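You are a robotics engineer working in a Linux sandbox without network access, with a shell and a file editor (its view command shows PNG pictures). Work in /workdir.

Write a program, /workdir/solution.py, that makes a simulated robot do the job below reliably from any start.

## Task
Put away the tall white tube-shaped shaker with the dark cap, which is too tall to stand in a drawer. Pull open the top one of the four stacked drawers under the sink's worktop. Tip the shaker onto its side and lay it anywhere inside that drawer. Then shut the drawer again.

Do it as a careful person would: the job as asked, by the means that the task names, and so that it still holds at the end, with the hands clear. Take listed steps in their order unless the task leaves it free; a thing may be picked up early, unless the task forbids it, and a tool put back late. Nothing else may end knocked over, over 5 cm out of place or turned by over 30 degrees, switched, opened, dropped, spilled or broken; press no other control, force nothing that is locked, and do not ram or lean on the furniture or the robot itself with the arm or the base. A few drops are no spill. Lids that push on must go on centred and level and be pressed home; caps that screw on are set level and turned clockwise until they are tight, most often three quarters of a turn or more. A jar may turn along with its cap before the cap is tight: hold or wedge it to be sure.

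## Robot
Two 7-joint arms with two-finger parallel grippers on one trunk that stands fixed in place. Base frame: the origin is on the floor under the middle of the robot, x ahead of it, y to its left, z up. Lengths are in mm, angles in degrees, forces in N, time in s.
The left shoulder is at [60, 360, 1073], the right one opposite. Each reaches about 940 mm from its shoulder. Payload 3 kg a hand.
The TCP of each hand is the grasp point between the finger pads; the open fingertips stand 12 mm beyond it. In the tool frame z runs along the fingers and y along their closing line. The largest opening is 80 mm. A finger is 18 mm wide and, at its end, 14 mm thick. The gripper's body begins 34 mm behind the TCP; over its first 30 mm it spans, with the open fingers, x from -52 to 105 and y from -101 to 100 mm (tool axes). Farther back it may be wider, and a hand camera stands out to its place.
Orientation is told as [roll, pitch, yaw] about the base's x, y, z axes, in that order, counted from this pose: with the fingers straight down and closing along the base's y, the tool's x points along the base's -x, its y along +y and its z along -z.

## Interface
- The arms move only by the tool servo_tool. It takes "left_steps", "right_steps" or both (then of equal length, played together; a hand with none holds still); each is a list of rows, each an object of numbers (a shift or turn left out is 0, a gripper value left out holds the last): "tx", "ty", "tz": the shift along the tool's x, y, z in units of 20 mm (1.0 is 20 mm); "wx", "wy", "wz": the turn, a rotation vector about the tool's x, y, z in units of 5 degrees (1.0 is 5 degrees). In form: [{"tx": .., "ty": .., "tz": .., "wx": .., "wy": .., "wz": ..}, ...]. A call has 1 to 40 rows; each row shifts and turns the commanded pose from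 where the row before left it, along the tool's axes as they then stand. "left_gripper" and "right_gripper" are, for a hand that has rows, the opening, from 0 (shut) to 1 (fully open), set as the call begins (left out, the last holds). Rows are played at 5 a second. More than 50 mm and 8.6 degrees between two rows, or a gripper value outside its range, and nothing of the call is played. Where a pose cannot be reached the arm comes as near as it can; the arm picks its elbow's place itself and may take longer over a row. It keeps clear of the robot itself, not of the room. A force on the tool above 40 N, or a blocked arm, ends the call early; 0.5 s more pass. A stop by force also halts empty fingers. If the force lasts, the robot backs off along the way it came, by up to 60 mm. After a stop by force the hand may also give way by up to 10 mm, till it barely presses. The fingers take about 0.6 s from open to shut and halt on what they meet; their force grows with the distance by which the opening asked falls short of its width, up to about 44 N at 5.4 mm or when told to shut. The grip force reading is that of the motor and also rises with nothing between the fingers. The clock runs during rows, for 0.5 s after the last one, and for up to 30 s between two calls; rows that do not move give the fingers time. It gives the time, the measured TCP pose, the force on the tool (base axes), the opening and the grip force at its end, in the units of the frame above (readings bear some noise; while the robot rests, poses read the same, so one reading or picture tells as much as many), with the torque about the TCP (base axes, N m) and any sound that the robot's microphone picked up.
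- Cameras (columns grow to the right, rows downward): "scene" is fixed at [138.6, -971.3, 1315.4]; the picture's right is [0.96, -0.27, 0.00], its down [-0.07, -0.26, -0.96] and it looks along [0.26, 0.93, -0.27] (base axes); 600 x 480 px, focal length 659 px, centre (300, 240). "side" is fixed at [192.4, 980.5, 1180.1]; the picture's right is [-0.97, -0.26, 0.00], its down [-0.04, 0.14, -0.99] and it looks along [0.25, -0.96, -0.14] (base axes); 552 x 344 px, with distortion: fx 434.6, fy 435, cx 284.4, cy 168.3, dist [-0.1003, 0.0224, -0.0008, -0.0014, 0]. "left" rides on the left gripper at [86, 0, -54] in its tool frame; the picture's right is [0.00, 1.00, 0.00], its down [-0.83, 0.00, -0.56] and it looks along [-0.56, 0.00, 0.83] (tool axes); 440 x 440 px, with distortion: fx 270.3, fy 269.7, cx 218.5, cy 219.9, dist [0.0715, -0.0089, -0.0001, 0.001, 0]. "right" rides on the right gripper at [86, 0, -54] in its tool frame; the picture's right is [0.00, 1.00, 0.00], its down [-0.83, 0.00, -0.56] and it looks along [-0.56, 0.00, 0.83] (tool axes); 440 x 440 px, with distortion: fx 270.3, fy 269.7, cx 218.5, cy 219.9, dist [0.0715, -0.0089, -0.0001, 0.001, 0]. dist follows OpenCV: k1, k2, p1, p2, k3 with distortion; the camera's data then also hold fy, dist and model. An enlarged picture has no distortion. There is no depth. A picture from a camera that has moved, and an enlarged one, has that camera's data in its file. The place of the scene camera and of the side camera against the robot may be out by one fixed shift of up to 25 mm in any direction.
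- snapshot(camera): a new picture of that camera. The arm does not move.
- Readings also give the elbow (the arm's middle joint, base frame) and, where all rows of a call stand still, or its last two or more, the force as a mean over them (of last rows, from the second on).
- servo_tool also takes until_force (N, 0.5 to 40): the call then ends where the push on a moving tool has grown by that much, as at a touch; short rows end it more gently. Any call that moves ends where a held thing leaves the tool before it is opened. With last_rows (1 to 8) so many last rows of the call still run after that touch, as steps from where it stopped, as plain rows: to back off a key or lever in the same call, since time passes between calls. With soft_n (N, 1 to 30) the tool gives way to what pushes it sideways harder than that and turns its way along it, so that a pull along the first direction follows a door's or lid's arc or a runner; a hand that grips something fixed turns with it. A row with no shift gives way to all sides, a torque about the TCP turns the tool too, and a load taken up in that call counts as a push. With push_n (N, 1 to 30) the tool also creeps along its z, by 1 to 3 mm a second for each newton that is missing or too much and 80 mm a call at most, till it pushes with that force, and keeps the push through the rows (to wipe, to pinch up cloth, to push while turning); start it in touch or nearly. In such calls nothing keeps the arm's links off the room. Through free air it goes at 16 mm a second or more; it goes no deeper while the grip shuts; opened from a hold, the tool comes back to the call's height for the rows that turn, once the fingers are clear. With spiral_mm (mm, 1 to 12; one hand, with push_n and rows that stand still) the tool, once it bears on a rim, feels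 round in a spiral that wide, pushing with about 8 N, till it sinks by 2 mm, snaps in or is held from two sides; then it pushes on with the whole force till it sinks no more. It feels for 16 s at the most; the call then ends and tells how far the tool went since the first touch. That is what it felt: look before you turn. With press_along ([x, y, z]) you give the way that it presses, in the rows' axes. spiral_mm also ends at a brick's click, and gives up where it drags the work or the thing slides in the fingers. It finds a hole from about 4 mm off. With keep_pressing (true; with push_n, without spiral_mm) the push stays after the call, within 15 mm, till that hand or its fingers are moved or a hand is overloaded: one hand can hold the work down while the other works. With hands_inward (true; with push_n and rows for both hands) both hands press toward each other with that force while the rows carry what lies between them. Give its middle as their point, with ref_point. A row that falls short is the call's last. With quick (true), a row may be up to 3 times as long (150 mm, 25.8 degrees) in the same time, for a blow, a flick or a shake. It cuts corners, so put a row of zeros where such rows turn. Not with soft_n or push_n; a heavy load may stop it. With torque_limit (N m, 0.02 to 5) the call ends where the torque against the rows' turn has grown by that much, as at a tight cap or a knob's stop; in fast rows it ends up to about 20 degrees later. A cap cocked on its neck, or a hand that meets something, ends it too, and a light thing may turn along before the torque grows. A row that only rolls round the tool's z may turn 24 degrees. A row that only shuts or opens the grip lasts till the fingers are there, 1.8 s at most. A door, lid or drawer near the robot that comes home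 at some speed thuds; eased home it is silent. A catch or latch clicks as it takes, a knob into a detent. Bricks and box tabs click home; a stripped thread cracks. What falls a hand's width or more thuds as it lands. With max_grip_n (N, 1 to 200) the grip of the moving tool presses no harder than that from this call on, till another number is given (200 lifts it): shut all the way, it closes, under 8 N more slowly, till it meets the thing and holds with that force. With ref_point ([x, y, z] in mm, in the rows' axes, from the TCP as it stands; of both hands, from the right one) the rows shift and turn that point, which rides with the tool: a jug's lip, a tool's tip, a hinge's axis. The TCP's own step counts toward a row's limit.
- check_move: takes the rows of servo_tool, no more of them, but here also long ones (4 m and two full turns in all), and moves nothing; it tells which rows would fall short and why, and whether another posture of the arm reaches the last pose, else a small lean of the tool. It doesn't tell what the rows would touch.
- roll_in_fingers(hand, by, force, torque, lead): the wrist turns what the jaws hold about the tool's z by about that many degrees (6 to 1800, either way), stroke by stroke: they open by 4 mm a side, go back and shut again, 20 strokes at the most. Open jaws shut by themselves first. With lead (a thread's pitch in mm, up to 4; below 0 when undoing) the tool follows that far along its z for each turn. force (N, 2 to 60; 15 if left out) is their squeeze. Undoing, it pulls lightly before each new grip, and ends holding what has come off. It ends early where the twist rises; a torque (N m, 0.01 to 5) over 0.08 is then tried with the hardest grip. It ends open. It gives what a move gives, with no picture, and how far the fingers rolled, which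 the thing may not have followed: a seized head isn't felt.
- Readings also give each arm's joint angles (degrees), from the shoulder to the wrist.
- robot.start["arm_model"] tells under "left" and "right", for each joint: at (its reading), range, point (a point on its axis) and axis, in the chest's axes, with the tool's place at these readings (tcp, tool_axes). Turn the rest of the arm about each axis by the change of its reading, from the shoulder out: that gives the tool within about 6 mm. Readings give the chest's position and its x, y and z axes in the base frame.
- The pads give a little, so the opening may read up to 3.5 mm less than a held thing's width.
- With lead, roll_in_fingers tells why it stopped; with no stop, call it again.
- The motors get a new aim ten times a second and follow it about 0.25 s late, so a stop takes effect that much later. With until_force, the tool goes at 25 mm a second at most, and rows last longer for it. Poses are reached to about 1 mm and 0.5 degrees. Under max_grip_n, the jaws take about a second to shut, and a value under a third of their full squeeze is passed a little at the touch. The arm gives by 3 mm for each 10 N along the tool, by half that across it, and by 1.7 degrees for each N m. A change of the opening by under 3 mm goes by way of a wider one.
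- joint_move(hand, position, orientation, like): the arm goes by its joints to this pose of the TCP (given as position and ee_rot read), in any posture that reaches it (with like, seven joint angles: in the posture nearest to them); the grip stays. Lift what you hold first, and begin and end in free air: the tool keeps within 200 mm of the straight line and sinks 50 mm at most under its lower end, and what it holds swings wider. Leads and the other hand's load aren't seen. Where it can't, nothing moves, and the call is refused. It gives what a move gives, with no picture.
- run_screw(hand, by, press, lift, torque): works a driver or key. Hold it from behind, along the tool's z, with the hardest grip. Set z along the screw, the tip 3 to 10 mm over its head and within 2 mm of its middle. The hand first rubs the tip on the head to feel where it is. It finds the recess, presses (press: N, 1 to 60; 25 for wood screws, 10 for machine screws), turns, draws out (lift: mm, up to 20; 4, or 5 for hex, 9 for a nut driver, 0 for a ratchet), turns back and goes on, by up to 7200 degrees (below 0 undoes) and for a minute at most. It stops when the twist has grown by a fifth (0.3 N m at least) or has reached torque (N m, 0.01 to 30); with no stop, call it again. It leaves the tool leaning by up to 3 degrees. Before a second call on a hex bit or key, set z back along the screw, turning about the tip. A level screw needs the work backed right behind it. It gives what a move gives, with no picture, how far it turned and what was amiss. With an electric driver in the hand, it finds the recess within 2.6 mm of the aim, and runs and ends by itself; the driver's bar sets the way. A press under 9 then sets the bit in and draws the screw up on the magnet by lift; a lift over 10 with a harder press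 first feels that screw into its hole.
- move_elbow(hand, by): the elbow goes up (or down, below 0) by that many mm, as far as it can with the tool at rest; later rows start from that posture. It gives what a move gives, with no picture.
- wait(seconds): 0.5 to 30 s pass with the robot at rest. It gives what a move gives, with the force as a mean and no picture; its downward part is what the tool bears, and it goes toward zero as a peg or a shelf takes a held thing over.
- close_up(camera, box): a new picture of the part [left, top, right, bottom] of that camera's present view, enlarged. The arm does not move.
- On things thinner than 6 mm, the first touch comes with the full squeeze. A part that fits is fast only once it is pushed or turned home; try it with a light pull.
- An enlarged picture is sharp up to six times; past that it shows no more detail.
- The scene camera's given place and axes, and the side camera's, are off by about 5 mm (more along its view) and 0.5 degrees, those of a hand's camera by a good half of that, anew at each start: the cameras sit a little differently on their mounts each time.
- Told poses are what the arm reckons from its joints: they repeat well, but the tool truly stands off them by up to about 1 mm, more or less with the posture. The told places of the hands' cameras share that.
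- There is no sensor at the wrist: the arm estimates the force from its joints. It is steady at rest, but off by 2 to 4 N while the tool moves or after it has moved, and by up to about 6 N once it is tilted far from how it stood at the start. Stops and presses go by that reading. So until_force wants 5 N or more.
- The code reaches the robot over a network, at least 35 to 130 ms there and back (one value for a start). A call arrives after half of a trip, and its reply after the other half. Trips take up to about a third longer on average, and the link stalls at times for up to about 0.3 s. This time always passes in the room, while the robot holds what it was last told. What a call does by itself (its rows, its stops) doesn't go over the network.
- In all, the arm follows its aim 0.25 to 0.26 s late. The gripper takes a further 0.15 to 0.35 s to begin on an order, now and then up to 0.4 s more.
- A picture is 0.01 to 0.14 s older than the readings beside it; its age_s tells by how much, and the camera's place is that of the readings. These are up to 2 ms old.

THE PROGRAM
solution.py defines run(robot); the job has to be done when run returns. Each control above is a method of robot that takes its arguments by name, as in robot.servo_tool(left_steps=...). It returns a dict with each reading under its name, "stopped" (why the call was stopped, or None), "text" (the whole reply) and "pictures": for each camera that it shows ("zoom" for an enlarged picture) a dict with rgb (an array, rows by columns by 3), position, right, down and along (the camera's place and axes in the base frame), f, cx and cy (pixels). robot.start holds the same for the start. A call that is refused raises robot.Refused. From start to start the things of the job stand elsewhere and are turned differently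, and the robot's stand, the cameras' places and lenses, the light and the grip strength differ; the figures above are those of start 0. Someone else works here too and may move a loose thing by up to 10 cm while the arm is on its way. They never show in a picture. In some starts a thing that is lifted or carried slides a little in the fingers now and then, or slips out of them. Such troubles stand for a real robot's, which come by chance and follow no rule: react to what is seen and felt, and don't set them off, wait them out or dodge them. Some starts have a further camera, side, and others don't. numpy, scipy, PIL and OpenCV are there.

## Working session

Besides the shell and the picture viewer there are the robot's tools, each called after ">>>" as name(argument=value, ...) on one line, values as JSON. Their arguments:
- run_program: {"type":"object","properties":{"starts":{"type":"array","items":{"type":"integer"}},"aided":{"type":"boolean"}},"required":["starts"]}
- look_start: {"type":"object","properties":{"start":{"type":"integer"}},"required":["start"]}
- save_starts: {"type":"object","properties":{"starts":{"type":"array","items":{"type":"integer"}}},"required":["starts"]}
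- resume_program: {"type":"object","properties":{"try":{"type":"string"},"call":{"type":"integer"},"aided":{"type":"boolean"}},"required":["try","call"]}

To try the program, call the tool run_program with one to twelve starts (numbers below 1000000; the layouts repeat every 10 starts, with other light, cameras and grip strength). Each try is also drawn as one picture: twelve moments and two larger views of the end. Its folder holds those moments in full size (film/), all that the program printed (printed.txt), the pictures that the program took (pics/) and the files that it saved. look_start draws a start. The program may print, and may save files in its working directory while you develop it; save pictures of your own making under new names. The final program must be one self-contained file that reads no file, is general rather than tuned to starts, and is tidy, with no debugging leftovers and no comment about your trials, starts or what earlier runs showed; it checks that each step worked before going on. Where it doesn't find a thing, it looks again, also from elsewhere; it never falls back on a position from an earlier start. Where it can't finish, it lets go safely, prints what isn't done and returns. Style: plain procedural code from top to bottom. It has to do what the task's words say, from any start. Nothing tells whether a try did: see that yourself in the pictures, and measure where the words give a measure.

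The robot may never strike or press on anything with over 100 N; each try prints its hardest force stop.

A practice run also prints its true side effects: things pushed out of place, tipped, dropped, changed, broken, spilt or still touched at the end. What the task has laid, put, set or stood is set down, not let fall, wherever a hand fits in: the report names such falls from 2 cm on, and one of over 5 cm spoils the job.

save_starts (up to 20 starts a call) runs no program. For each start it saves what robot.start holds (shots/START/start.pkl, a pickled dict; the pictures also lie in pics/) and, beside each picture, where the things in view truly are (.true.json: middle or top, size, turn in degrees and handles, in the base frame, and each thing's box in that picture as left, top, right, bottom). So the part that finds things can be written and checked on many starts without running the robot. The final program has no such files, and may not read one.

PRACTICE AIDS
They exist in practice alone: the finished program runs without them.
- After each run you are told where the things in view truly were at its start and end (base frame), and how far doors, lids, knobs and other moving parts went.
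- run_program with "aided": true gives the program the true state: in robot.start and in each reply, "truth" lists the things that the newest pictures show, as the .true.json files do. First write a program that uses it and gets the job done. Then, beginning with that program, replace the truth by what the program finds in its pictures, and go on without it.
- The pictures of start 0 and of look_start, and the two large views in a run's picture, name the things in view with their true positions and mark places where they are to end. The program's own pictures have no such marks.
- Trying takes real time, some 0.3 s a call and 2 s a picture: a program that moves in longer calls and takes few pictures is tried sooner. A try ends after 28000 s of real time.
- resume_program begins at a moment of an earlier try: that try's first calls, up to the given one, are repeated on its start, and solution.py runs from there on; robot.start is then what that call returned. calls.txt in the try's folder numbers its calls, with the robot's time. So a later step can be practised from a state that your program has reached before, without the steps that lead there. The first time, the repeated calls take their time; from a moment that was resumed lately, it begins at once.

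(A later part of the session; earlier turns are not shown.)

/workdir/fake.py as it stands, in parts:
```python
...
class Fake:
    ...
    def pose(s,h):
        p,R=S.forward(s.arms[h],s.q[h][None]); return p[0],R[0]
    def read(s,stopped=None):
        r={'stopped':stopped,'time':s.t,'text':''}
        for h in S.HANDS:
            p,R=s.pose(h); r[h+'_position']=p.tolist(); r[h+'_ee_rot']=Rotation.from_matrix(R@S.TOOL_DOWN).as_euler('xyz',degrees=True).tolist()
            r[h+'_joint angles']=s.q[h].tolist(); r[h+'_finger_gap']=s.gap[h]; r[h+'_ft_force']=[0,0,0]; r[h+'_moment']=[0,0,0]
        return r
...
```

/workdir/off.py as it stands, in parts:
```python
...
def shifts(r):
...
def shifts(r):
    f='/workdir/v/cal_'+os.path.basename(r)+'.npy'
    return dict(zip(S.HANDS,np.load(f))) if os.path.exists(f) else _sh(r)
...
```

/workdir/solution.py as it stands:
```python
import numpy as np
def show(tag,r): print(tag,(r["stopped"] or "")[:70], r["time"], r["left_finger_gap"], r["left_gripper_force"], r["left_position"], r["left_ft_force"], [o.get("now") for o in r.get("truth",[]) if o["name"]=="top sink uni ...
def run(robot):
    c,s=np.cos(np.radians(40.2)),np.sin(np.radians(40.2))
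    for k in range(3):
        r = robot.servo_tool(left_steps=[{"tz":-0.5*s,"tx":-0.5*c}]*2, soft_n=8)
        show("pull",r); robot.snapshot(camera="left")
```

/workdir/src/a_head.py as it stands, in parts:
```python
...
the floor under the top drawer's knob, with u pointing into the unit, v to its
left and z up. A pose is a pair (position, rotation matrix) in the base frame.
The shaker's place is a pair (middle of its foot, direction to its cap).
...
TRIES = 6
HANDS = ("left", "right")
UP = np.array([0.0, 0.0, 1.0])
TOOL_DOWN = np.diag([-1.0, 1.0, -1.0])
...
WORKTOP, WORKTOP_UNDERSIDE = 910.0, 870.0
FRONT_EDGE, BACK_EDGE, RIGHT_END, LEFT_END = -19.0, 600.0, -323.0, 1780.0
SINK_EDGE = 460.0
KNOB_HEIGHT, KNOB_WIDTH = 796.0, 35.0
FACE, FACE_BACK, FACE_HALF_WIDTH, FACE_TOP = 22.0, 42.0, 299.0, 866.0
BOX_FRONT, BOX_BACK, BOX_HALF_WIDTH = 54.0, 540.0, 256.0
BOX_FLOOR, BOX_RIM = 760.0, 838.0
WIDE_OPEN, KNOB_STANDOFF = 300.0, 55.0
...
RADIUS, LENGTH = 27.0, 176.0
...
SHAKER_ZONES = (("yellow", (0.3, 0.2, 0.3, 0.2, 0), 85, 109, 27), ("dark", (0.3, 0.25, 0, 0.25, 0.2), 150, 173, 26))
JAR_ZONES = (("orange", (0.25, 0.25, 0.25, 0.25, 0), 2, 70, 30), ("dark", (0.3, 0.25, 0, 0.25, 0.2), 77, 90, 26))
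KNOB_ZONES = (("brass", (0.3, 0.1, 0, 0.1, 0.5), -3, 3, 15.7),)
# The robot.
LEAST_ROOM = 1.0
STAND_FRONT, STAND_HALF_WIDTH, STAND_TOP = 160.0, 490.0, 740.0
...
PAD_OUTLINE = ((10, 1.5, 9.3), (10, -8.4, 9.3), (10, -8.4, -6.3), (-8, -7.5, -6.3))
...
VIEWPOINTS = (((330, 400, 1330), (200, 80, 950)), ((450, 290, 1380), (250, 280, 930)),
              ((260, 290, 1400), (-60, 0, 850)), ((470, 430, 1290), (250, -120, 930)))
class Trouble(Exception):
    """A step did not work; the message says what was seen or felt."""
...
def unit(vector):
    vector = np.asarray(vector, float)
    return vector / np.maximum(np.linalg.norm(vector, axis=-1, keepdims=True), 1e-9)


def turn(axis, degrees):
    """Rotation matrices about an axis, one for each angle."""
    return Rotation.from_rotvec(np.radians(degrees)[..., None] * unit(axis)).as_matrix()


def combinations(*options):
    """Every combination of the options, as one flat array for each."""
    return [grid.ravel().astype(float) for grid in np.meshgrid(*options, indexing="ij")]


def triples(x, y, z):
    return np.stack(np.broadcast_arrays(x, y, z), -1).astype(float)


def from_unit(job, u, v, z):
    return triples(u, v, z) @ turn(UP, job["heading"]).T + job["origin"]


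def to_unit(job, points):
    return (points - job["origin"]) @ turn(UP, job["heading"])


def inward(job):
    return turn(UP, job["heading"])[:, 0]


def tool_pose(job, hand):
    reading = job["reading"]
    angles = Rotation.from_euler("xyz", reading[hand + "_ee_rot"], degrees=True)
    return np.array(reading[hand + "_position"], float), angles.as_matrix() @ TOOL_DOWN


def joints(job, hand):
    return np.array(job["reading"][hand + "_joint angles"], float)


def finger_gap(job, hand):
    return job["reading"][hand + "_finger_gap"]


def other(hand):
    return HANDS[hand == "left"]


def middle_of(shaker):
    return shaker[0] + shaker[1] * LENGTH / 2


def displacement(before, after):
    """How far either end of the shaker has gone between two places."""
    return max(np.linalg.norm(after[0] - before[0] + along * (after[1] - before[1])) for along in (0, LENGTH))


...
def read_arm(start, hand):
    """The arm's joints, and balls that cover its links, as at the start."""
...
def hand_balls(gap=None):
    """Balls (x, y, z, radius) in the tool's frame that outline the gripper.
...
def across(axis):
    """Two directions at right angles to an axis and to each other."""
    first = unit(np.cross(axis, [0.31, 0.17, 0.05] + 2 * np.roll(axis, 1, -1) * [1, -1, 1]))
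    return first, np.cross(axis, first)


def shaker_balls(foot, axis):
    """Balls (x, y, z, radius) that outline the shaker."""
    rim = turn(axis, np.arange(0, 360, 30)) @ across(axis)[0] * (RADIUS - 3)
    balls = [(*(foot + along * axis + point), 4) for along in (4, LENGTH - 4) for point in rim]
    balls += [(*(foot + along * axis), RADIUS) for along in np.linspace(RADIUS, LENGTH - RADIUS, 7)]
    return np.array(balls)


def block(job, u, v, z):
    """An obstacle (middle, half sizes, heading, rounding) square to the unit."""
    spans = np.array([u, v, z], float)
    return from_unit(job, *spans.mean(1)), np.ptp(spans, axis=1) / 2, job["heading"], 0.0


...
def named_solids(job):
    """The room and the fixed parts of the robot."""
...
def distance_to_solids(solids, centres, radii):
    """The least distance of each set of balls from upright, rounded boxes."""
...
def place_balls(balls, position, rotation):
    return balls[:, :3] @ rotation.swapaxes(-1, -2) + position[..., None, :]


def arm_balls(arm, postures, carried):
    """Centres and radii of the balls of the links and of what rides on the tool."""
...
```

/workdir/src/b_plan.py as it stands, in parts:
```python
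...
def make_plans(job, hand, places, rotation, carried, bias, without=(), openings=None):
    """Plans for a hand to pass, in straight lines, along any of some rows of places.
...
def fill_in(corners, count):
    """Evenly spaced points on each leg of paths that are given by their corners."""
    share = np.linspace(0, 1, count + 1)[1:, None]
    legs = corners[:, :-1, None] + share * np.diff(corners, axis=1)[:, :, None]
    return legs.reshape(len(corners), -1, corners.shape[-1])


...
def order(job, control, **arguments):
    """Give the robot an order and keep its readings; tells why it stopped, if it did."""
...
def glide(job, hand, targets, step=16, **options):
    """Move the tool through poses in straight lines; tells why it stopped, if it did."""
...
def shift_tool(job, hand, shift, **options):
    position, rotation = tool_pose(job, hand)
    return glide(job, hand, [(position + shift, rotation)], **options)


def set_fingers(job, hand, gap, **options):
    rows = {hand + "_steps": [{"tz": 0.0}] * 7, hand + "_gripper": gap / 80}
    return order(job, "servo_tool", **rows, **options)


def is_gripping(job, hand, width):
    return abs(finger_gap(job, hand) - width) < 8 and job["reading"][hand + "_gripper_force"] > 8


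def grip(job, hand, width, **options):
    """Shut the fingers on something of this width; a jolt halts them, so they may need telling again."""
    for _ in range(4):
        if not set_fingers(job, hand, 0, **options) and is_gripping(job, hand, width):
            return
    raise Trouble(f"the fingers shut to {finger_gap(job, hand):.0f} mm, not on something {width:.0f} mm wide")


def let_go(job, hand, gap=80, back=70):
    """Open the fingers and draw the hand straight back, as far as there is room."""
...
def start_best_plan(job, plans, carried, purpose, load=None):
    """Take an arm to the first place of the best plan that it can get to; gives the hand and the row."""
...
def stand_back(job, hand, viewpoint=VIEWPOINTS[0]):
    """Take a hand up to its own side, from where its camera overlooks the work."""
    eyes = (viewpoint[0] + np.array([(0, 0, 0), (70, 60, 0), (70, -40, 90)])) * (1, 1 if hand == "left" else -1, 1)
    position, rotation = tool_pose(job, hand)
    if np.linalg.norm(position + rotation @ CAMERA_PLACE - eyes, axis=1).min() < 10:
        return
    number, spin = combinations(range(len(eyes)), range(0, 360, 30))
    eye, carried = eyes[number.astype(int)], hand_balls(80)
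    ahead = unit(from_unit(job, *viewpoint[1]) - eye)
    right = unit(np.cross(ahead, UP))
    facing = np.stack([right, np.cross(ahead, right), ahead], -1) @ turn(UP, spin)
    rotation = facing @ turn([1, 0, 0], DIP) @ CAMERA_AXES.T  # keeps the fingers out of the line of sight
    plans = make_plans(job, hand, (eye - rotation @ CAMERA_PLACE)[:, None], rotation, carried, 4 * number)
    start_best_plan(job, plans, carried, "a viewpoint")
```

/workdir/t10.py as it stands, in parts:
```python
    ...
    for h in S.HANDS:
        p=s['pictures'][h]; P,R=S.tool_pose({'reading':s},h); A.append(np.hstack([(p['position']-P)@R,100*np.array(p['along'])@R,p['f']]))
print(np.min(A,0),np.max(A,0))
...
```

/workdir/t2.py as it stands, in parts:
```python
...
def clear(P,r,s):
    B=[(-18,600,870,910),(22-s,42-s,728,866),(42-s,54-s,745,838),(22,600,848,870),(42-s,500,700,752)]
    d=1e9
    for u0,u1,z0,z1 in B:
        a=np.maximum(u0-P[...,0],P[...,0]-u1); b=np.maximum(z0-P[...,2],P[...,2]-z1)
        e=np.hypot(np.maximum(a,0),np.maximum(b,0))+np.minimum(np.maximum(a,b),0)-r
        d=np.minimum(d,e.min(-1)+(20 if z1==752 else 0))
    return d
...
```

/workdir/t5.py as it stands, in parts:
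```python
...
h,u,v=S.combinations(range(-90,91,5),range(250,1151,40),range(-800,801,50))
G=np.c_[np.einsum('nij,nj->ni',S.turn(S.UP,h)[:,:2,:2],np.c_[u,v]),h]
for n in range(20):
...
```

View /workdir/v/a.png

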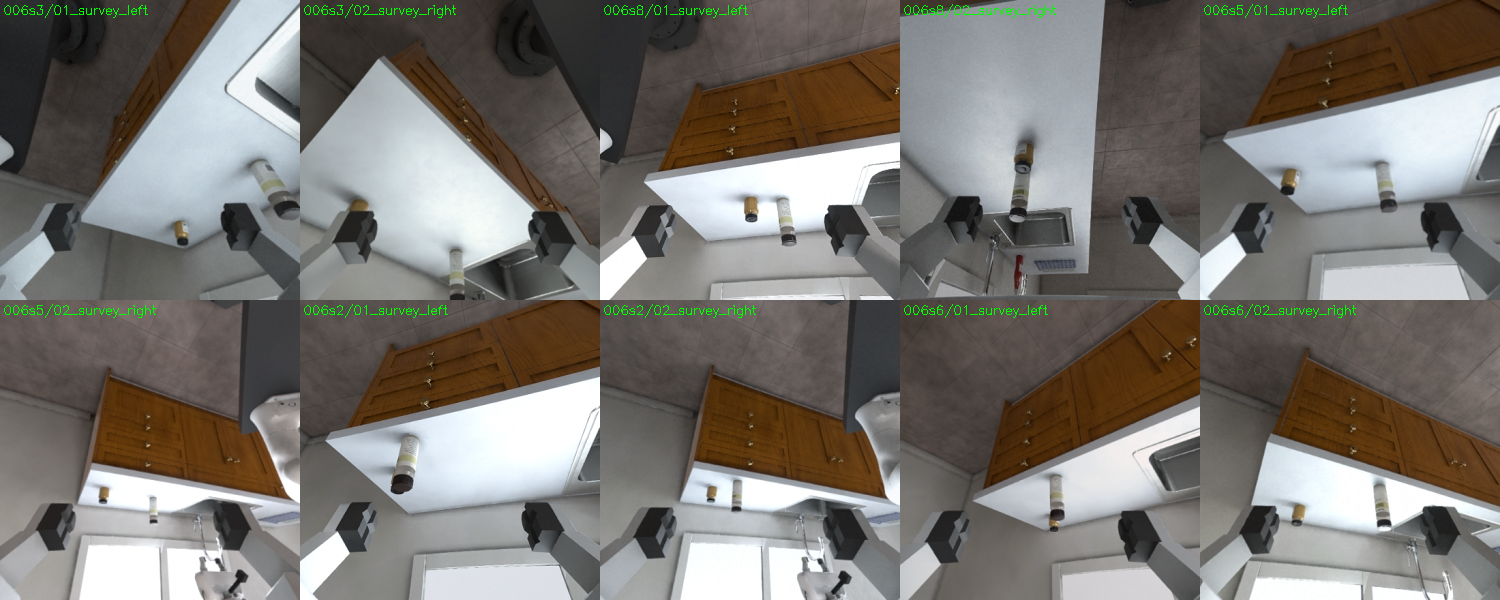

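```bash
cd /workdir && sed -i 's/turn(\[1, 0, 0\], DIP)/turn([1, 0, 0], -6)/' src/b_plan.py && cat > src/c_see.py <<'E'


# ---------------------------------------------------------------- pictures

def free_depth(job, eye, rays):
    """How far rays of sight get before the robot, the worktop or the drawer stops them."""
    arms = [arm_balls(job["arms"][hand], joints(job, hand)[None], hand_balls(finger_gap(job, hand))) for hand in HANDS]
    offsets = np.vstack([centres[0] - eye for centres, _ in arms]).astype(np.float32)
    radii = np.hstack([radii for _, radii in arms])
    along, squares = rays @ offsets.T, (offsets ** 2).sum(1)
    hit = (squares - along ** 2 < (radii + 5) ** 2) & (along > 0) & (squares > (radii + 10) ** 2)
    depth = np.where(hit, along - radii, 1e5).min(-1)
    if job["origin"] is not None:
        solids = named_solids(job)
        for middle, half, heading, _ in solids["worktop"] + solids["drawer"]:
            axes = turn(UP, heading)
            ends = ((middle - eye) @ axes + np.array([-half, half])[:, None, None]) / (rays @ axes + 1e-9)
            entry, leaving = ends.min(0).max(-1), ends.max(0).min(-1)
            depth = np.where((0 < entry) & (entry + 40 < leaving), np.minimum(depth, entry + 40), depth)
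    return depth


def sample(image, pixels):
    return cv2.remap(image, np.ascontiguousarray(pixels, np.float32), None, cv2.INTER_LINEAR)


def contrast(view, lines, colour, reach):
    """How well each line (a row of points) has more of a colour to its left than to its right.

    The colour is read about that reach away from the line. The result runs from
    -1 to 1, and a part that the camera cannot see counts as 0.
    """
    offsets = (lines - view["eye"]).astype(np.float32)
    projected = offsets @ view["matrix"].T.astype(np.float32)
    ahead = np.maximum(projected[..., 2:], 1)
    pixels = np.where(ahead > 1, projected[..., :2] / ahead, -1e4)
    middle, course = (pixels[:, 1:] + pixels[:, :-1]) / 2, np.diff(pixels, axis=1)
    aside = unit(course[..., ::-1] * [1, -1]) * np.maximum(reach * view["focal"] / ahead[:, 1:], 1.2)
    distance = np.linalg.norm(offsets[:, 1:] + offsets[:, :-1], axis=-1) / 2
    left, right = middle + aside, middle - aside
    seen = (sample(view["depth"], left) > distance) & (sample(view["depth"], right) > distance)
    return (np.tanh(sample(view[colour], left) - sample(view[colour], right)) * seen).mean(1)


def best_fit(score, guesses, steps, reach):
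    """Improve on the best few guesses in ever smaller steps; gives the values and their score.

    score(rows of values, reach) rates guesses, and forgives errors as large as the reach.
    """
    marks = np.hstack([score(guesses[first:first + 8000], reach) for first in range(0, len(guesses), 8000)])
    moves = grid(*[np.linspace(-step, step, 7) for step in steps])
    results = []
    for _ in range(3):
        values = guesses[marks.argmax()]
        marks[(np.abs(guesses - values) <= 3 * np.array(steps)).all(1)] = -np.inf
        for scale in (1, 0.6, 0.4, 0.25, 0.15, 0.08):
            values = values + scale * moves[score(values + scale * moves, scale * reach).argmax()]
        results.append((values, score(values[None], reach / 3)[0]))
    return max(results, key=lambda result: result[1])


def camera_shift(job, hand, view):
    """How far a hand's camera is off its given place, judged by where it has seen the open fingers' pads."""
    position, rotation = tool_pose(job, hand)
    pad = fill_in(np.array([PAD_OUTLINE]), 5)[0] - [0, finger_gap(job, hand) / 2, 0]
    measured = job["camera shifts"][hand]

    def score(shifts, reach):
        return sum(contrast(view, position + (line - shifts[:, None]) @ rotation.T, "dark", reach)
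                   for line in (pad, pad[::-1] * [1, -1, 1])) / 2

    if finger_gap(job, hand) > 58:
        shift, mark = best_fit(score, grid(*[range(-8, 9)] * 3), (1, 1, 1), 1)
        log('pads', hand, shift, '%.2f' % mark)  # DEBUG
        if mark > 0.4:
            measured.append(shift)
    return rotation @ np.median(measured or [np.zeros(3)], 0)


def make_view(job, picture, camera):
    """A picture made ready for measuring: free of distortion and split into telling colours."""
    log_picture(job, picture, camera)  # DEBUG
    lens = np.array([[picture["f"], 0, picture["cx"]],
                     [0, picture.get("fy", picture["f"]), picture["cy"]], [0, 0, 1]])
    framed = np.dstack([picture["rgb"], np.ones(picture["rgb"].shape[:2])]).astype(np.float32)
    framed = cv2.undistort(framed, lens, np.array(picture.get("dist", np.zeros(5)), float))
    red, green, blue, inside = np.moveaxis(cv2.GaussianBlur(framed, (0, 0), 0.7), -1, 0)
    light = (red + green + blue) / 3 + 12
    view = {"eye": np.array(picture["position"], float), "focal": picture["f"],
            "matrix": lens @ np.array([picture["right"], picture["down"], picture["along"]]),
            "depth": np.where(inside > 0.99, 1e5, 0).astype(np.float32),
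            "blue": np.log(blue + 40) / 0.3, "dark": -np.log(light + 20) / 0.3, "orange": (red - blue) / light / 0.35,
            "yellow": np.maximum((np.minimum(green, 2.5 * green - 1.5 * red) - blue) / light, -0.04) / 0.1,
            "brass": (np.minimum(2 * green - red, red) - 0.7 * blue) / light / 0.15}
    if camera in HANDS:
        view["eye"] += camera_shift(job, camera, view)
    rows, columns = np.mgrid[1.5:light.shape[0]:4, 1.5:light.shape[1]:4]
    rays = unit(triples(columns, rows, 1) @ np.linalg.inv(view["matrix"]).T).astype(np.float32)
    depth = cv2.resize(free_depth(job, view["eye"], rays), light.shape[::-1], interpolation=cv2.INTER_NEAREST)
    view["depth"] = cv2.erode(np.minimum(view["depth"], depth.astype(np.float32)), np.ones((3, 3)))
    return view


def look(job, camera):
    return make_view(job, job["robot"].snapshot(camera=camera)["pictures"][camera], camera)


def outline(eye, foot, axis, low, high, radius):
    """Lines round the part of a cylinder between two heights, as seen from the eye.

    Gives the near half of its lower rim, its right side, the near half of its
    upper rim, its left side, and the rim that bounds its upper end.
    """
    foot, axis = np.broadcast_arrays(foot, axis)
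    foot, axis = foot[:, None], axis[:, None]
    height = ((eye - foot) * axis).sum(-1, keepdims=True)
    front = eye - foot - height * axis
    limit = np.arccos(radius / np.maximum(np.linalg.norm(front, axis=-1, keepdims=True), radius + 0.5))
    front = unit(front)
    right, share = np.cross(axis, front), np.linspace(-1, 1, 7)[:, None]
    end = np.where(height > high, np.pi + (np.pi - limit) * share, -limit * share)
    rise = (low + high + (high - low) * share[::2]) / 2
    return [foot + along * axis + radius * (np.cos(angle) * front + np.sin(angle) * right)
            for along, angle in ((low, 0.85 * limit * share), (rise, limit), (high, -0.85 * limit * share),
                                 (rise[::-1], -limit), (high, end))]


def zone_score(view, foot, axis, zone, reach):
    """How well a coloured zone of a cylinder shows where it should."""
    colour, weights, *sizes = zone
    lines = outline(view["eye"], foot, axis, *sizes)
    return sum(weight * contrast(view, line, colour, reach) for weight, line in zip(weights, lines) if weight)


def thing_score(views, foot, axis, zones, reach):
    """How well all the zones of a thing show in the views; 1 is perfect in one view."""
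    marks = np.array([[zone_score(view, foot, axis, zone, reach) for zone in zones] for view in views])
    return (marks.min(1) + marks.mean(1)).sum(0) / 2


def edge_scores(views, rows, reach):
    """How well the worktop's front edge and its right end show, for rows of the unit's (x, y, heading)."""
    axes, origin = turn(UP, rows[:, 2]), rows[:, None, :] * [1, 1, 0]
    edges = (triples(FRONT_EDGE, np.linspace(680, RIGHT_END, 21), WORKTOP),
             triples(np.linspace(FRONT_EDGE, 480, 11), RIGHT_END, WORKTOP))
    marks = np.zeros((2, len(rows)))
    for number, edge in enumerate(edges):
        edge = edge @ axes.swapaxes(1, 2) + origin
        for view in views:
            inside = ((view["eye"] - edge[:, 0]) * axes[:, :, number]).sum(1)
            lower = edge - (inside < 0)[:, None, None] * (WORKTOP - WORKTOP_UNDERSIDE) * UP
            mark = contrast(view, lower, "blue", reach) - (inside < 0) * contrast(view, lower, "orange", reach) / 2
            steepness = np.cos(np.arctan2(inside, view["eye"][2] - WORKTOP))
            marks[number] += mark * steepness ** (1 if reach > 12 else 2)
    return marks


def search(job, views, zones, upright, floor, u, v):
    """The best place, and its score, for a thing that stands or lies within spans of u and v."""
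    def places(rows):
        spot = from_unit(job, rows[:, 0], rows[:, 1], floor)
        axis = np.tile(UP, (len(rows), 1)) if upright else turn(UP, rows[:, 2])[:, :, 0]
        return (spot if upright else spot + RADIUS * UP - 130 * axis), axis

    options = [np.arange(*u, 8), np.arange(*v, 8)] + ([] if upright else [range(0, 360, 20)])
    values, mark = best_fit(lambda rows, reach: thing_score(views, *places(rows), zones, reach),
                            grid(*options), (7, 7, 12)[:len(options)], 7)
    foot, axis = places(values[None])
    log('search', zones[0][0], len(views), upright, floor, to_unit(job, foot[0]), 100 * axis[0], '%.2f' % mark)  # DEBUG
    return (foot[0], axis[0]), mark


# ---------------------------------------------------------- finding things

def fit_unit(job, views, guesses, steps, reach):
    """Place the unit by its worktop's edges; gives the score of the edge that shows less well."""
    values, _ = best_fit(lambda rows, within: edge_scores(views, rows, within).sum(0), guesses, steps, reach)
    job["origin"], job["heading"] = values * [1, 1, 0], values[2]
    log('unit', len(views), values, 100 * edge_scores(views, values[None], reach / 3).ravel())  # DEBUG
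    return edge_scores(views, values[None], reach / 3).min()


def find_unit(job):
    """Find the unit roughly with all cameras, then closely with those of the hands."""
    unplaced, pictures = {**job, "origin": None}, job["robot"].start["pictures"]
    fixed = [make_view(unplaced, pictures[camera], camera) for camera in pictures if camera not in HANDS]
    views = [make_view(unplaced, pictures[hand], hand) for hand in HANDS]
    ahead, aside, heading = combinations(range(250, 1151, 40), range(-800, 801, 50), range(-90, 91, 5))
    anywhere = np.einsum("nij,nj->ni", turn(UP, heading), triples(ahead, aside, heading))
    for viewpoint in VIEWPOINTS:
        fit_unit(job, fixed + views, anywhere, (35, 35, 4), 35)
        for hand in HANDS:
            stand_back(job, hand, viewpoint)
        views += [look({**job, "origin": None}, hand) for hand in HANDS]
        nearby = grid(range(-90, 91, 10), range(-90, 91, 10), range(-5, 6)) + job["origin"] + job["heading"] * UP
        if fit_unit(job, views, nearby, (8, 8, 1), 10) > 0.5:
            return
    raise Trouble("the worktop's corner is not to be seen")


def find_jar(job, views):
    """Note where the jar stands, if the views show it."""
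    (foot, _), mark = search(job, views, JAR_ZONES, True, WORKTOP, *WORKTOP_SPANS)
    if mark > 0.42:
        job["jar"] = foot


def find_shaker(job, views):
    """Where the shaker stands or lies, on the worktop or in the open drawer, or None."""
    floors = [(WORKTOP, *WORKTOP_SPANS)]
    if job["opening"] > 100:
        floors.append((BOX_FLOOR, (BOX_FRONT + 20 - job["opening"], 120), (20 - BOX_HALF_WIDTH, BOX_HALF_WIDTH - 20)))
    best, best_mark = None, 0.55
    for upright in (True, False):
        for floor in floors:
            place, mark = search(job, views, SHAKER_ZONES, upright, *floor)
            if mark > best_mark:
                best, best_mark = place, mark
            if best_mark > 0.75:
                return best
    return best


def survey(job):
    """Find the shaker and the jar with both hands' cameras, from other viewpoints if need be."""
    shaker = None
    for viewpoint in VIEWPOINTS:
        for hand in HANDS:
            stand_back(job, hand, viewpoint)
        views = [look(job, hand) for hand in HANDS]
        find_jar(job, views)
        shaker = shaker or find_shaker(job, views)
        job["shaker"] = shaker or job["shaker"]
        if shaker and job["jar"] is not None:
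            return
    if not shaker:
        raise Trouble("the shaker is nowhere to be seen")


def find_shaker_again(job, views):
    """Measure the shaker's place anew, round about where it was."""
    upright = job["shaker"][1][2] > 0.7
    u, v, z = to_unit(job, middle_of(job["shaker"]))
    floor = WORKTOP if z > WORKTOP else BOX_FLOOR
    place, mark = search(job, views, SHAKER_ZONES, upright, floor, (u - 140, u + 140), (v - 140, v + 140))
    if mark < 0.42:
        raise Trouble("the shaker is not seen where it was")
    job["shaker"] = place


def find_held_shaker(job):
    """Measure anew how the shaker sits in the fingers; a small change is likelier than a large one."""
    hand, (foot, axis) = job["hand"], job["held"]
    position, rotation = tool_pose(job, hand)
    views, weights = (look(job, hand), look(job, other(hand))), ((0.3, 0.7), (0.2, 0.2))

    def places(changes):
        turned = turn([0, 1, 0], changes[:, 2])
        shifted = foot + changes[:, :1] * axis + changes[:, 1:2] * np.cross(axis, [0, 1, 0])
        return np.einsum("nij,nj->ni", turned, shifted), turned @ axis

    def score(changes, reach):
        feet, axes = np.array(places(changes)) @ rotation.T
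        shown = sum(weight * zone_score(view, position + feet, axes, zone, reach)
                    for view, pair in zip(views, weights) for zone, weight in zip(SHAKER_ZONES, pair))
        return shown - np.abs(changes) @ [0.001, 0.005, 0.005]

    changes, mark = best_fit(score, grid(range(-60, 61, 4), range(-15, 16, 3), range(-48, 49, 4)), (3, 3, 3), 3)
    log('in hand', changes, '%.2f' % mark)  # DEBUG
    if mark > 0.25:
        job["held"] = tuple(part[0] for part in places(changes[None]))
    log_held(job)  # DEBUG


def find_knob(job, hand):
    """Where the knob is; if that is not where it should be, the drawer's opening is put right."""
    views, expected = [], -job["opening"]

    def score(rows, reach):
        return thing_score(views, from_unit(job, *rows.T, KNOB_HEIGHT), -inward(job), KNOB_ZONES, reach)

    for camera, farthest in ((hand, expected + 41), (other(hand), 20)):
        views.append(look(job, camera))
        (u, v), mark = best_fit(score, grid(np.arange(expected - 40, farthest, 4), range(-32, 33, 4)), (3, 3), 4)
        log('knob seen', hand, expected, u, v, '%.2f' % mark)  # DEBUG
        if mark > 0.27:
            if abs(u - expected) > 9:
                job["opening"] = max(-u, 0.0)
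            return from_unit(job, (u - job["opening"]) / 2, v / 2, KNOB_HEIGHT)
    raise Trouble("the drawer's knob is not to be seen")
E
cat > src/d_task.py <<'E'


# -------------------------------------------------------------- the drawer

def widest_opening(job):
    """How far the drawer can come out without meeting the robot's stand."""
    out, v = np.meshgrid(np.arange(0, WIDE_OPEN + 1), np.linspace(-1, 1, 61) * FACE_HALF_WIDTH)
    front = from_unit(job, FACE - out, v, STAND_TOP)
    ahead = np.hypot(np.maximum(front[..., 0] - STAND_FRONT, 0),
                     np.maximum(np.abs(front[..., 1]) - STAND_HALF_WIDTH, 0))
    return float(out[0][np.minimum.accumulate(ahead.min(0)) > 6].max(initial=0))


def plan_slide(job, goal):
    """Plans to take the knob and slide the drawer until it stands that far out."""
    roll, lean = combinations(range(0, 360, 30), range(-50, 71, 10))
    level = turn(UP, job["heading"]) @ turn([0, 1, 0], -90) @ TOOL_DOWN
    rotation = level @ turn(UP, roll) @ turn([0, 1, 0], lean)
    openings = [job["opening"], *np.linspace(job["opening"], goal, 8), goal]
    places = from_unit(job, -np.array(openings), 0, KNOB_HEIGHT) + np.zeros((len(roll), 1, 3))
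    places[:, [0, -1]] -= KNOB_STANDOFF * rotation[:, None, :, 2]
    return [plan for hand in HANDS for plan in
            make_plans(job, hand, places, rotation, hand_balls(), np.abs(lean) / 6, openings=openings)]


def take_knob(job, hand):
    """Shut the fingers on the knob, from just before it."""
    planned, rotation = job["opening"], tool_pose(job, hand)[1]
    set_fingers(job, hand, 60)
    knob = find_knob(job, hand) + 2 * inward(job)
    if abs(job["opening"] - planned) > 30:
        raise Trouble("the drawer is not as far out as was thought")
    stopped = (glide(job, hand, [(knob - 35 * rotation[:, 2], rotation)])
               or glide(job, hand, [(knob, rotation)], until_force=12))
    if stopped and np.linalg.norm(tool_pose(job, hand)[0] - knob) > 5:
        raise Trouble("the hand met something before it was at the knob")
    grip(job, hand, KNOB_WIDTH, soft_n=6, max_grip_n=24)


def slide_by_knob(job, hand, goal):
    """Slide the drawer to the goal, feeling for a stop at the end; tells whether it met one."""
    shut_place = tool_pose(job, hand)[0] + job["opening"] * inward(job)
    near_goal = np.clip(job["opening"], goal - 25, goal + 25)
    for opening, options in ((near_goal, {"step": 12, "soft_n": 8}), (goal or -12, {"step": 3, "until_force": 18})):
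        stopped = shift_tool(job, hand, (job["opening"] - opening) * inward(job), **options)
        job["opening"] = (shut_place - tool_pose(job, hand)[0]) @ inward(job)
        if not is_gripping(job, hand, KNOB_WIDTH):
            raise Trouble("the knob slipped out of the fingers")
        if stopped:
            return True
    return False


def slide_drawer(job, goal):
    """Slide the drawer to the goal, or half way if one posture can't do more; tells whether it met a stop."""
    plans = plan_slide(job, goal)
    if abs(goal - job["opening"]) > 170 and min([plan[0] for plan in plans], default=np.inf) > 45:
        goal = (goal + job["opening"]) / 2
        plans = plan_slide(job, goal)
    hand = job["hand"] = start_best_plan(job, plans, hand_balls(80), "the knob")[0]
    try:
        take_knob(job, hand)
        stopped = slide_by_knob(job, hand, goal)
    finally:
        let_go(job, hand, 60, KNOB_STANDOFF)
    find_knob(job, hand)
    set_fingers(job, hand, 80)
    stand_back(job, hand)
    return stopped


def open_drawer(job):
    goal = widest_opening(job)
    for _ in range(4):
        slide_drawer(job, goal)
        if job["opening"] > goal - 12:
            return
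    raise Trouble(f"the drawer is only {job['opening']:.0f} mm out")


def shut_drawer(job):
    for _ in range(4):
        if slide_drawer(job, 0) and job["opening"] < 5:
            return
    raise Trouble(f"the drawer is still {job['opening']:.0f} mm out")


# -------------------------------------------------------------- the shaker

def go_before_shaker(job):
    """Bring the hand that can best take the shaker across its body up before it; gives the pose to grip in."""
    foot, axis = job["shaker"]
    carried = hand_balls(80)
    for leans in ((0, 6, 12), (-45, -30, -15, 20, 30, 45)):
        around, side, lean, height = combinations(range(0, 360, 10), (-1, 1), leans, (75, 90, 105, 120))
        ahead, along = turn(axis, around) @ across(axis)[0], side[:, None] * axis
        rotation = np.stack([along, np.cross(ahead, along), ahead], -1) @ turn([0, 1, 0], -lean * side)
        position = foot + height[:, None] * axis - 2 * ahead
        places = position[:, None] - rotation[:, None, :, 2] * np.array([110, 70, 35, 0, 0])[:, None]
        places[:, -1] += LIFT * UP
        bias = (np.abs(height - 85) + np.abs(lean)) / 3
        plans = [plan for hand in HANDS for plan in make_plans(job, hand, places, rotation, carried, bias, ["shaker"])]
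        if plans:
            break
    job["hand"], row = start_best_plan(job, plans, carried, "the shaker")
    log('grasp', job["hand"], around[row], side[row], lean[row], height[row], rotation[row][:, 2])  # DEBUG
    return position[row], rotation[row]


def reach_for_shaker(job):
    """Bring the open fingers round the shaker, looking on the way; False if it or the jar has been moved."""
    position, rotation = go_before_shaker(job)
    hand, shaker, jar = job["hand"], job["shaker"], job["jar"]
    for back in (50, 0):
        view = look(job, hand)
        find_shaker_again(job, [view])
        find_jar(job, [view, look(job, other(hand))])
        log_shaker(job)  # DEBUG
        if displacement(shaker, job["shaker"]) > 14 or (jar is not None and np.linalg.norm(job["jar"] - jar) > 20):
            let_go(job, hand, back=60 - back)
            return False
        place = position + middle_of(job["shaker"]) - middle_of(shaker) - back * rotation[:, 2]
        if glide(job, hand, [(place, rotation)], step=12):
            raise Trouble("the hand met something on its way to the shaker")
    return True


def pick_up(job):
    if not any(reach_for_shaker(job) for _ in range(4)):
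        raise Trouble("the shaker does not keep its place")
    hand, (foot, axis) = job["hand"], job["shaker"]
    grip(job, hand, 2 * RADIUS, max_grip_n=200)
    position, rotation = tool_pose(job, hand)
    job["held"] = (foot - position) @ rotation * [1, 0, 1], unit(axis @ rotation * [1, 0, 1])
    job["shaker"], job["taken from"] = None, (foot, axis, rotation)
    if shift_tool(job, hand, LIFT * UP, step=8) or not is_gripping(job, hand, 2 * RADIUS):
        raise Trouble("the shaker did not come up with the hand")


def held_balls(job):
    return np.vstack([hand_balls(finger_gap(job, job["hand"])), shaker_balls(*job["held"])])


def way_down(job, carried, rotation, heights):
    """For each of the tool's turns, the u at each height that keeps it clearest of the drawer."""
    options = np.arange(FACE_BACK + 50 - job["opening"], FRONT_EDGE - 30, 2.0)
    if not len(options):
        raise Trouble("the drawer is not far enough out")
    solids = [block(job, (FRONT_EDGE, BACK_EDGE), (-900, 900), (WORKTOP_UNDERSIDE, WORKTOP))]
    for back, top in ((FACE_BACK, FACE_TOP), (BOX_FRONT, BOX_RIM)):
        solids.append(block(job, np.array([FACE, back]) - job["opening"], (-900, 900), (700, top)))
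    room = np.array([distance_to_solids(solids, place_balls(carried, from_unit(job, options, 0, z), rotation[:, None]),
                                        carried[:, 3]) for z in heights])
    shortfall = np.maximum(30 - room, 0) ** 3
    sidestep = np.abs(options[:, None] - options)
    sidestep = np.where(sidestep > 8, np.inf, 10 * sidestep)
    total, came_from = shortfall[0], []
    for level in shortfall[1:]:
        totals = total[:, None, :] + sidestep
        came_from.append(totals.argmin(2))
        total = totals.min(2) + level
    chosen = [total.argmin(1)]
    for earlier in came_from[::-1]:
        chosen.append(earlier[np.arange(len(rotation)), chosen[-1]])
    return options[np.array(chosen[::-1]).T]


def plan_laying(job):
    """Plans to lower the held shaker level into the drawer, and the places and turn of each way down."""
    (foot, axis), carried = job["held"], held_balls(job)
    level = TOOL_DOWN @ turn([0, 1, 0], np.degrees(np.arctan(axis[2] / axis[0])))
    rest = BOX_FLOOR + RADIUS - (level @ foot)[2]
    heights = rest + np.array([175, 150, 130, 115, 100, 90, 80, 70, 60, 50, 40, 20, 0])
    rotation = turn(UP, np.arange(0, 360, 10)) @ level
    u = way_down(job, carried, rotation, heights)
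    number, v = combinations(range(len(rotation)), range(-150, 151, 50))
    places, rotation = from_unit(job, u[number.astype(int)], v[:, None], heights), rotation[number.astype(int)]
    return make_plans(job, job["hand"], places, rotation, carried, np.abs(v) / 40, ["drawer floor"]), places, rotation


def lower_and_release(job, places, rotation):
    """Lower the shaker along the places, open the fingers only if it rests at the last, and come back up."""
    hand, (foot, axis) = job["hand"], job["held"]
    way = [(place, rotation) for place in places]
    touched = glide(job, hand, way + [(places[-1] - 15 * UP, rotation)], until_force=8)
    position, rotation = tool_pose(job, hand)
    held = is_gripping(job, hand, 2 * RADIUS)
    rests = held and touched and position[2] < places[-1][2] + 18
    log('lowered', position - places[-1], to_unit(job, position), touched, held)  # DEBUG
    if rests or not held:
        set_fingers(job, hand, 80)
        job["shaker"] = (position + rotation @ foot, rotation @ axis) if rests else None
        job["held"] = None
    glide(job, hand, [pose for pose in way[::-1] if pose[0][2] > position[2]])
    if not rests:
        raise Trouble("the shaker did not come to rest at the right height" if held else "the shaker slipped out")


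def put_back(job):
    """Set the held shaker down where it was taken from."""
    (foot, axis), (home_foot, home_axis, rotation) = job["held"], job["taken from"]
    tilt = np.cross(rotation @ axis, home_axis)
    rotation = turn(tilt, np.degrees(np.arcsin(np.linalg.norm(tilt)))) @ rotation
    places = home_foot - rotation @ foot + np.array([LIFT, 10, 0])[:, None] * UP
    plans = make_plans(job, job["hand"], places[None, :2], rotation[None], held_balls(job), np.zeros(1))
    start_best_plan(job, plans, held_balls(job), "where the shaker was", middle_of(job["held"]))
    lower_and_release(job, places, rotation)


def lay_in_drawer(job):
    """Tip the held shaker onto its side over the drawer and set it down inside."""
    find_held_shaker(job)
    for _ in range(3):
        planned = job["held"]
        plans, places, rotation = plan_laying(job)
        if not plans:
            put_back(job)
            raise Trouble("the shaker does not go into the drawer as it was held")
        row = start_best_plan(job, plans, held_balls(job), "the drawer", middle_of(planned))[1]
        find_held_shaker(job)
        if displacement(planned, job["held"]) < 7:
            break
    lower_and_release(job, places[row], rotation[row])


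def lies_in_drawer(job):
    return job["shaker"] is not None and job["shaker"][1][2] < 0.7 and job["shaker"][0][2] < BOX_RIM


def put_shaker_away(job):
    if job["held"] is None:
        survey(job)
        if job["laid"] and lies_in_drawer(job):
            return
        pick_up(job)
    lay_in_drawer(job)
    job["laid"] = True
    find_shaker_again(job, [look(job, hand) for hand in HANDS])
    stand_back(job, job["hand"])


# ----------------------------------------------------------------- the job

def recover(job):
    """After a trouble, let things come to rest, and take the hand out of the way unless it holds the shaker."""
    order(job, "wait", seconds=3)
    if job["hand"] and not (job["held"] and is_gripping(job, job["hand"], 2 * RADIUS)):
        job["held"] = None
        let_go(job, job["hand"])
        stand_back(job, job["hand"])
        job["hand"] = None


def give_up(job):
    """Leave the hands empty and clear."""
    if job["held"]:
        put_back(job)
        recover(job)


def keep_trying(job, step, after_trouble=False):
    """Try a step until it works; tells whether it did."""
    for attempt in range(TRIES):
        try:
            if attempt or after_trouble:
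                recover(job)
            step(job)
            return True
        except Trouble as trouble:
            print(f"Trouble: {trouble}.")
            log('TROUBLE', trouble)  # DEBUG
    return False


def run(robot):
    job = {"robot": robot, "reading": robot.start, "random": np.random.default_rng(0),
           "arms": {hand: read_arm(robot.start, hand) for hand in HANDS},
           "camera shifts": {hand: [] for hand in HANDS},
           "origin": None, "heading": 0.0, "opening": 0.0, "shaker": None, "jar": None,
           "hand": None, "held": None, "taken from": None, "laid": False}
    steps = (("find the sink unit", find_unit), ("find the shaker", survey), ("open the drawer", open_drawer),
             ("lay the shaker in the drawer", put_shaker_away), ("shut the drawer", shut_drawer))
    for number, (_, step) in enumerate(steps):
        if not keep_trying(job, step):
            keep_trying(job, give_up, after_trouble=True)
            print("Not done:", ", ".join(name for name, _ in steps[number:]) + ".")
            return
    print("The shaker lies in the top drawer, and the drawer is shut.")
E
python3 - <<'E'
p='/workdir/src/a_head.py'; s=open(p).read()
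s=s.replace('''SINK_EDGE = 460.0
''','''SINK_EDGE = 460.0
WORKTOP_SPANS = (0.0, BACK_EDGE - 30), (RIGHT_END + 20, SINK_EDGE)
''').replace("LEAST_ROOM = 1.0","LEAST_ROOM, LIFT = 1.0, 30.0")
s=s.replace('''    return [grid.ravel().astype(float) for grid in np.meshgrid(*options, indexing="ij")]
''','''    return [each.ravel().astype(float) for each in np.meshgrid(*options, indexing="ij")]


def grid(*options):
    """Every combination of the options, one to a row."""
    return np.column_stack(combinations(*options))
''')
open(p,'w').write(s)
E
cat > src/e_log.py <<'E'


import pickle, time
np.set_printoptions(precision=1, suppress=True, linewidth=200)
T0 = time.process_time()
LOGFILE = open('log.txt', 'w')
COUNT = [0]
TRUTH = {}
def log(*a):
    print('%.1f' % (time.process_time() - T0), *[round(float(x), 1) if isinstance(x, (float, np.floating)) else x for x in a], file=LOGFILE, flush=True)
def note(r):
    for o in r.get("truth") or []:
        n = o["name"]
        if n in ("garlic powder shaker", "mustard jar") and n in TRUTH and np.linalg.norm(np.subtract(o["centre"], TRUTH[n]["centre"])) > 4:
            log('   true move', n, TRUTH[n]["centre"], o["centre"], o["tilt"])
        TRUTH[n] = o
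def log_order(job, control, a):
    r = job["reading"]; h = a.get("hand") or ("left" if "left_steps" in a else "right")
    if control != "joint_move" or r["stopped"]:
        log('  ', r["time"], control, h, {k: (len(v) if k.endswith('steps') else v) for k, v in a.items() if k not in ('position', 'orientation', 'like')},
            np.array(r[h + "_position"]), 'gap', r[h + "_finger_gap"], r[h + "_gripper_force"], r[h + "_ft_force"], (r["stopped"] or '')[:90])
def log_picture(job, picture, camera):
    COUNT[0] += 1
    log('picture', COUNT[0], camera)
    pickle.dump(dict(pic=picture, cam=camera, reading={k: v for k, v in job["reading"].items() if k not in ("pictures", "text")}, truth=dict(TRUTH),
                     job={k: v for k, v in job.items() if k not in ("robot", "reading", "random")}), open(f"{COUNT[0]:02d}_{camera}.pkl", "wb"))
def look(job, camera):
    r = job["robot"].snapshot(camera=camera); note(r)
    return make_view(job, r["pictures"][camera], camera)
def true_shaker():
    c, t = [np.array(TRUTH[n]["centre"]) for n in ("garlic powder shaker", "garlic shaker cap")]
    return c - 84 * unit(t - c), unit(t - c)
def log_held(job):
    log('   held', job["held"][0], 100 * job["held"][1])
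    if "garlic shaker cap" in TRUTH:
        p, R = tool_pose(job, job["hand"]); f, a = true_shaker(); t = ((f - p) @ R, a @ R)
        log('   true held', t[0], 100 * t[1], 'HELDERR', displacement(t, job["held"]))
def log_shaker(job):
    if "garlic shaker cap" in TRUTH:
        log('   NEARERR', (middle_of(job["shaker"]) - middle_of(true_shaker())) @ tool_pose(job, job["hand"])[1], 'jar', None if job["jar"] is None or "mustard jar" not in TRUTH else (job["jar"] - TRUTH["mustard jar"]["centre"])[:2])
E
cat > build.sh <<'E'
#!/bin/bash
# build.sh [final]
cd /workdir
if [ "$1" = final ]; then cat src/a_head.py src/b_plan.py src/c_see.py src/d_task.py | grep -v '# DEBUG' > solution.py
else cat src/a_head.py src/b_plan.py src/c_see.py src/d_task.py src/e_log.py > solution.py; fi
python3 -m py_compile solution.py && wc solution.py; python3 -m pyflakes solution.py 2>/dev/null
E
chmod +x build.sh && ./build.sh
```

```text
 1132  7075 55421 solution.py
```

>>> run_program(starts=[20,28], aided=true)

```text
start 20: the program ran to its end; ended at 191 s after 109 calls; force stops 0; side effects: none; picture: runs/010_start20/film.png
truly, at the start (base frame, mm): top sink unit drawer middle [825.0, -28.0, 778.0], slid to 0.0 (shut 0.0, open 475.0); garlic powder shaker middle [731.0, 117.0, 994.0], turned 116.0 degrees; lid middle [800.0, -43.0, 993.0], turned 90.0 degrees; mustard jar middle [800.0, -43.0, 953.0], turned 90.0 degrees; garlic shaker flip lid middle [732.0, 118.0, 1084.0], turned to -0.0 degrees (shut 0.0, open 135.0); garlic shaker cap middle [731.0, 117.0, 1071.0], turned 116.0 degrees
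truly, at the end (base frame, mm): top sink unit drawer middle [677.0, -28.0, 778.0], slid to 148.4 (shut 0.0, open 475.0); garlic powder shaker middle [643.0, -33.0, 786.0], turned -100.0 degrees
truly, parts that move: top sink unit drawer slides from 0 (shut) to 475 (open) mm: 0 at the start, 0 to 299.4 on the way, 148.4 at the end; garlic shaker flip lid turns from 0 (shut) to 135 (open) degrees: -0 at the start, -0 to -0 on the way, 0 at the end; second sink unit drawer slides from 0 (shut) to 475 (open) mm: 0 at the start, 0 to 0 on the way, 0 at the end; third sink unit drawer slides from 0 (shut) to 475 (open) mm: 0 at the start, 0 to 0 on the way, 0 at the end
Trouble: no clear way was found to the knob.
Trouble: no clear way was found to the knob.
Trouble: no clear way was found to the knob.
Trouble: no clear way was found to the knob.
Trouble: no clear way was found to the knob.
Trouble: no clear way was found to the knob.
Not done: shut the drawer.

start 28: the program ran to its end; ended at 216 s after 114 calls; force stops 0; side effects: none; picture: runs/010_start28/film.png
truly, at the start (base frame, mm): top sink unit drawer middle [705.0, -250.0, 778.0], slid to 0.0 (shut 0.0, open 475.0); garlic powder shaker middle [834.0, -139.0, 994.0], turned -39.0 degrees; lid middle [715.0, -205.0, 993.0], turned 45.0 degrees; mustard jar middle [715.0, -205.0, 953.0], turned 45.0 degrees; garlic shaker flip lid middle [834.0, -140.0, 1084.0], turned to -0.0 degrees (shut 0.0, open 135.0); garlic shaker cap middle [834.0, -139.0, 1071.0], turned -39.0 degrees
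truly, at the end (base frame, mm): top sink unit drawer middle [622.0, -168.0, 778.0], slid to 116.6 (shut 0.0, open 475.0); garlic powder shaker middle [572.0, -121.0, 786.0], turned -99.0 degrees
truly, parts that move: top sink unit drawer slides from 0 (shut) to 475 (open) mm: 0 at the start, 0 to 254.7 on the way, 116.6 at the end; garlic shaker flip lid turns from 0 (shut) to 135 (open) degrees: -0 at the start, -0 to -0 on the way, 0 at the end; second sink unit drawer slides from 0 (shut) to 475 (open) mm: 0 at the start, 0 to 0 on the way, 0 at the end; third sink unit drawer slides from 0 (shut) to 475 (open) mm: 0 at the start, 0 to 0 on the way, 0 at the end
Trouble: no clear way was found to the knob.
Trouble: no clear way was found to the knob.
Trouble: no clear way was found to the knob.
Trouble: no clear way was found to the knob.
Trouble: no clear way was found to the knob.
Trouble: no clear way was found to the knob.
Not done: shut the drawer.
```

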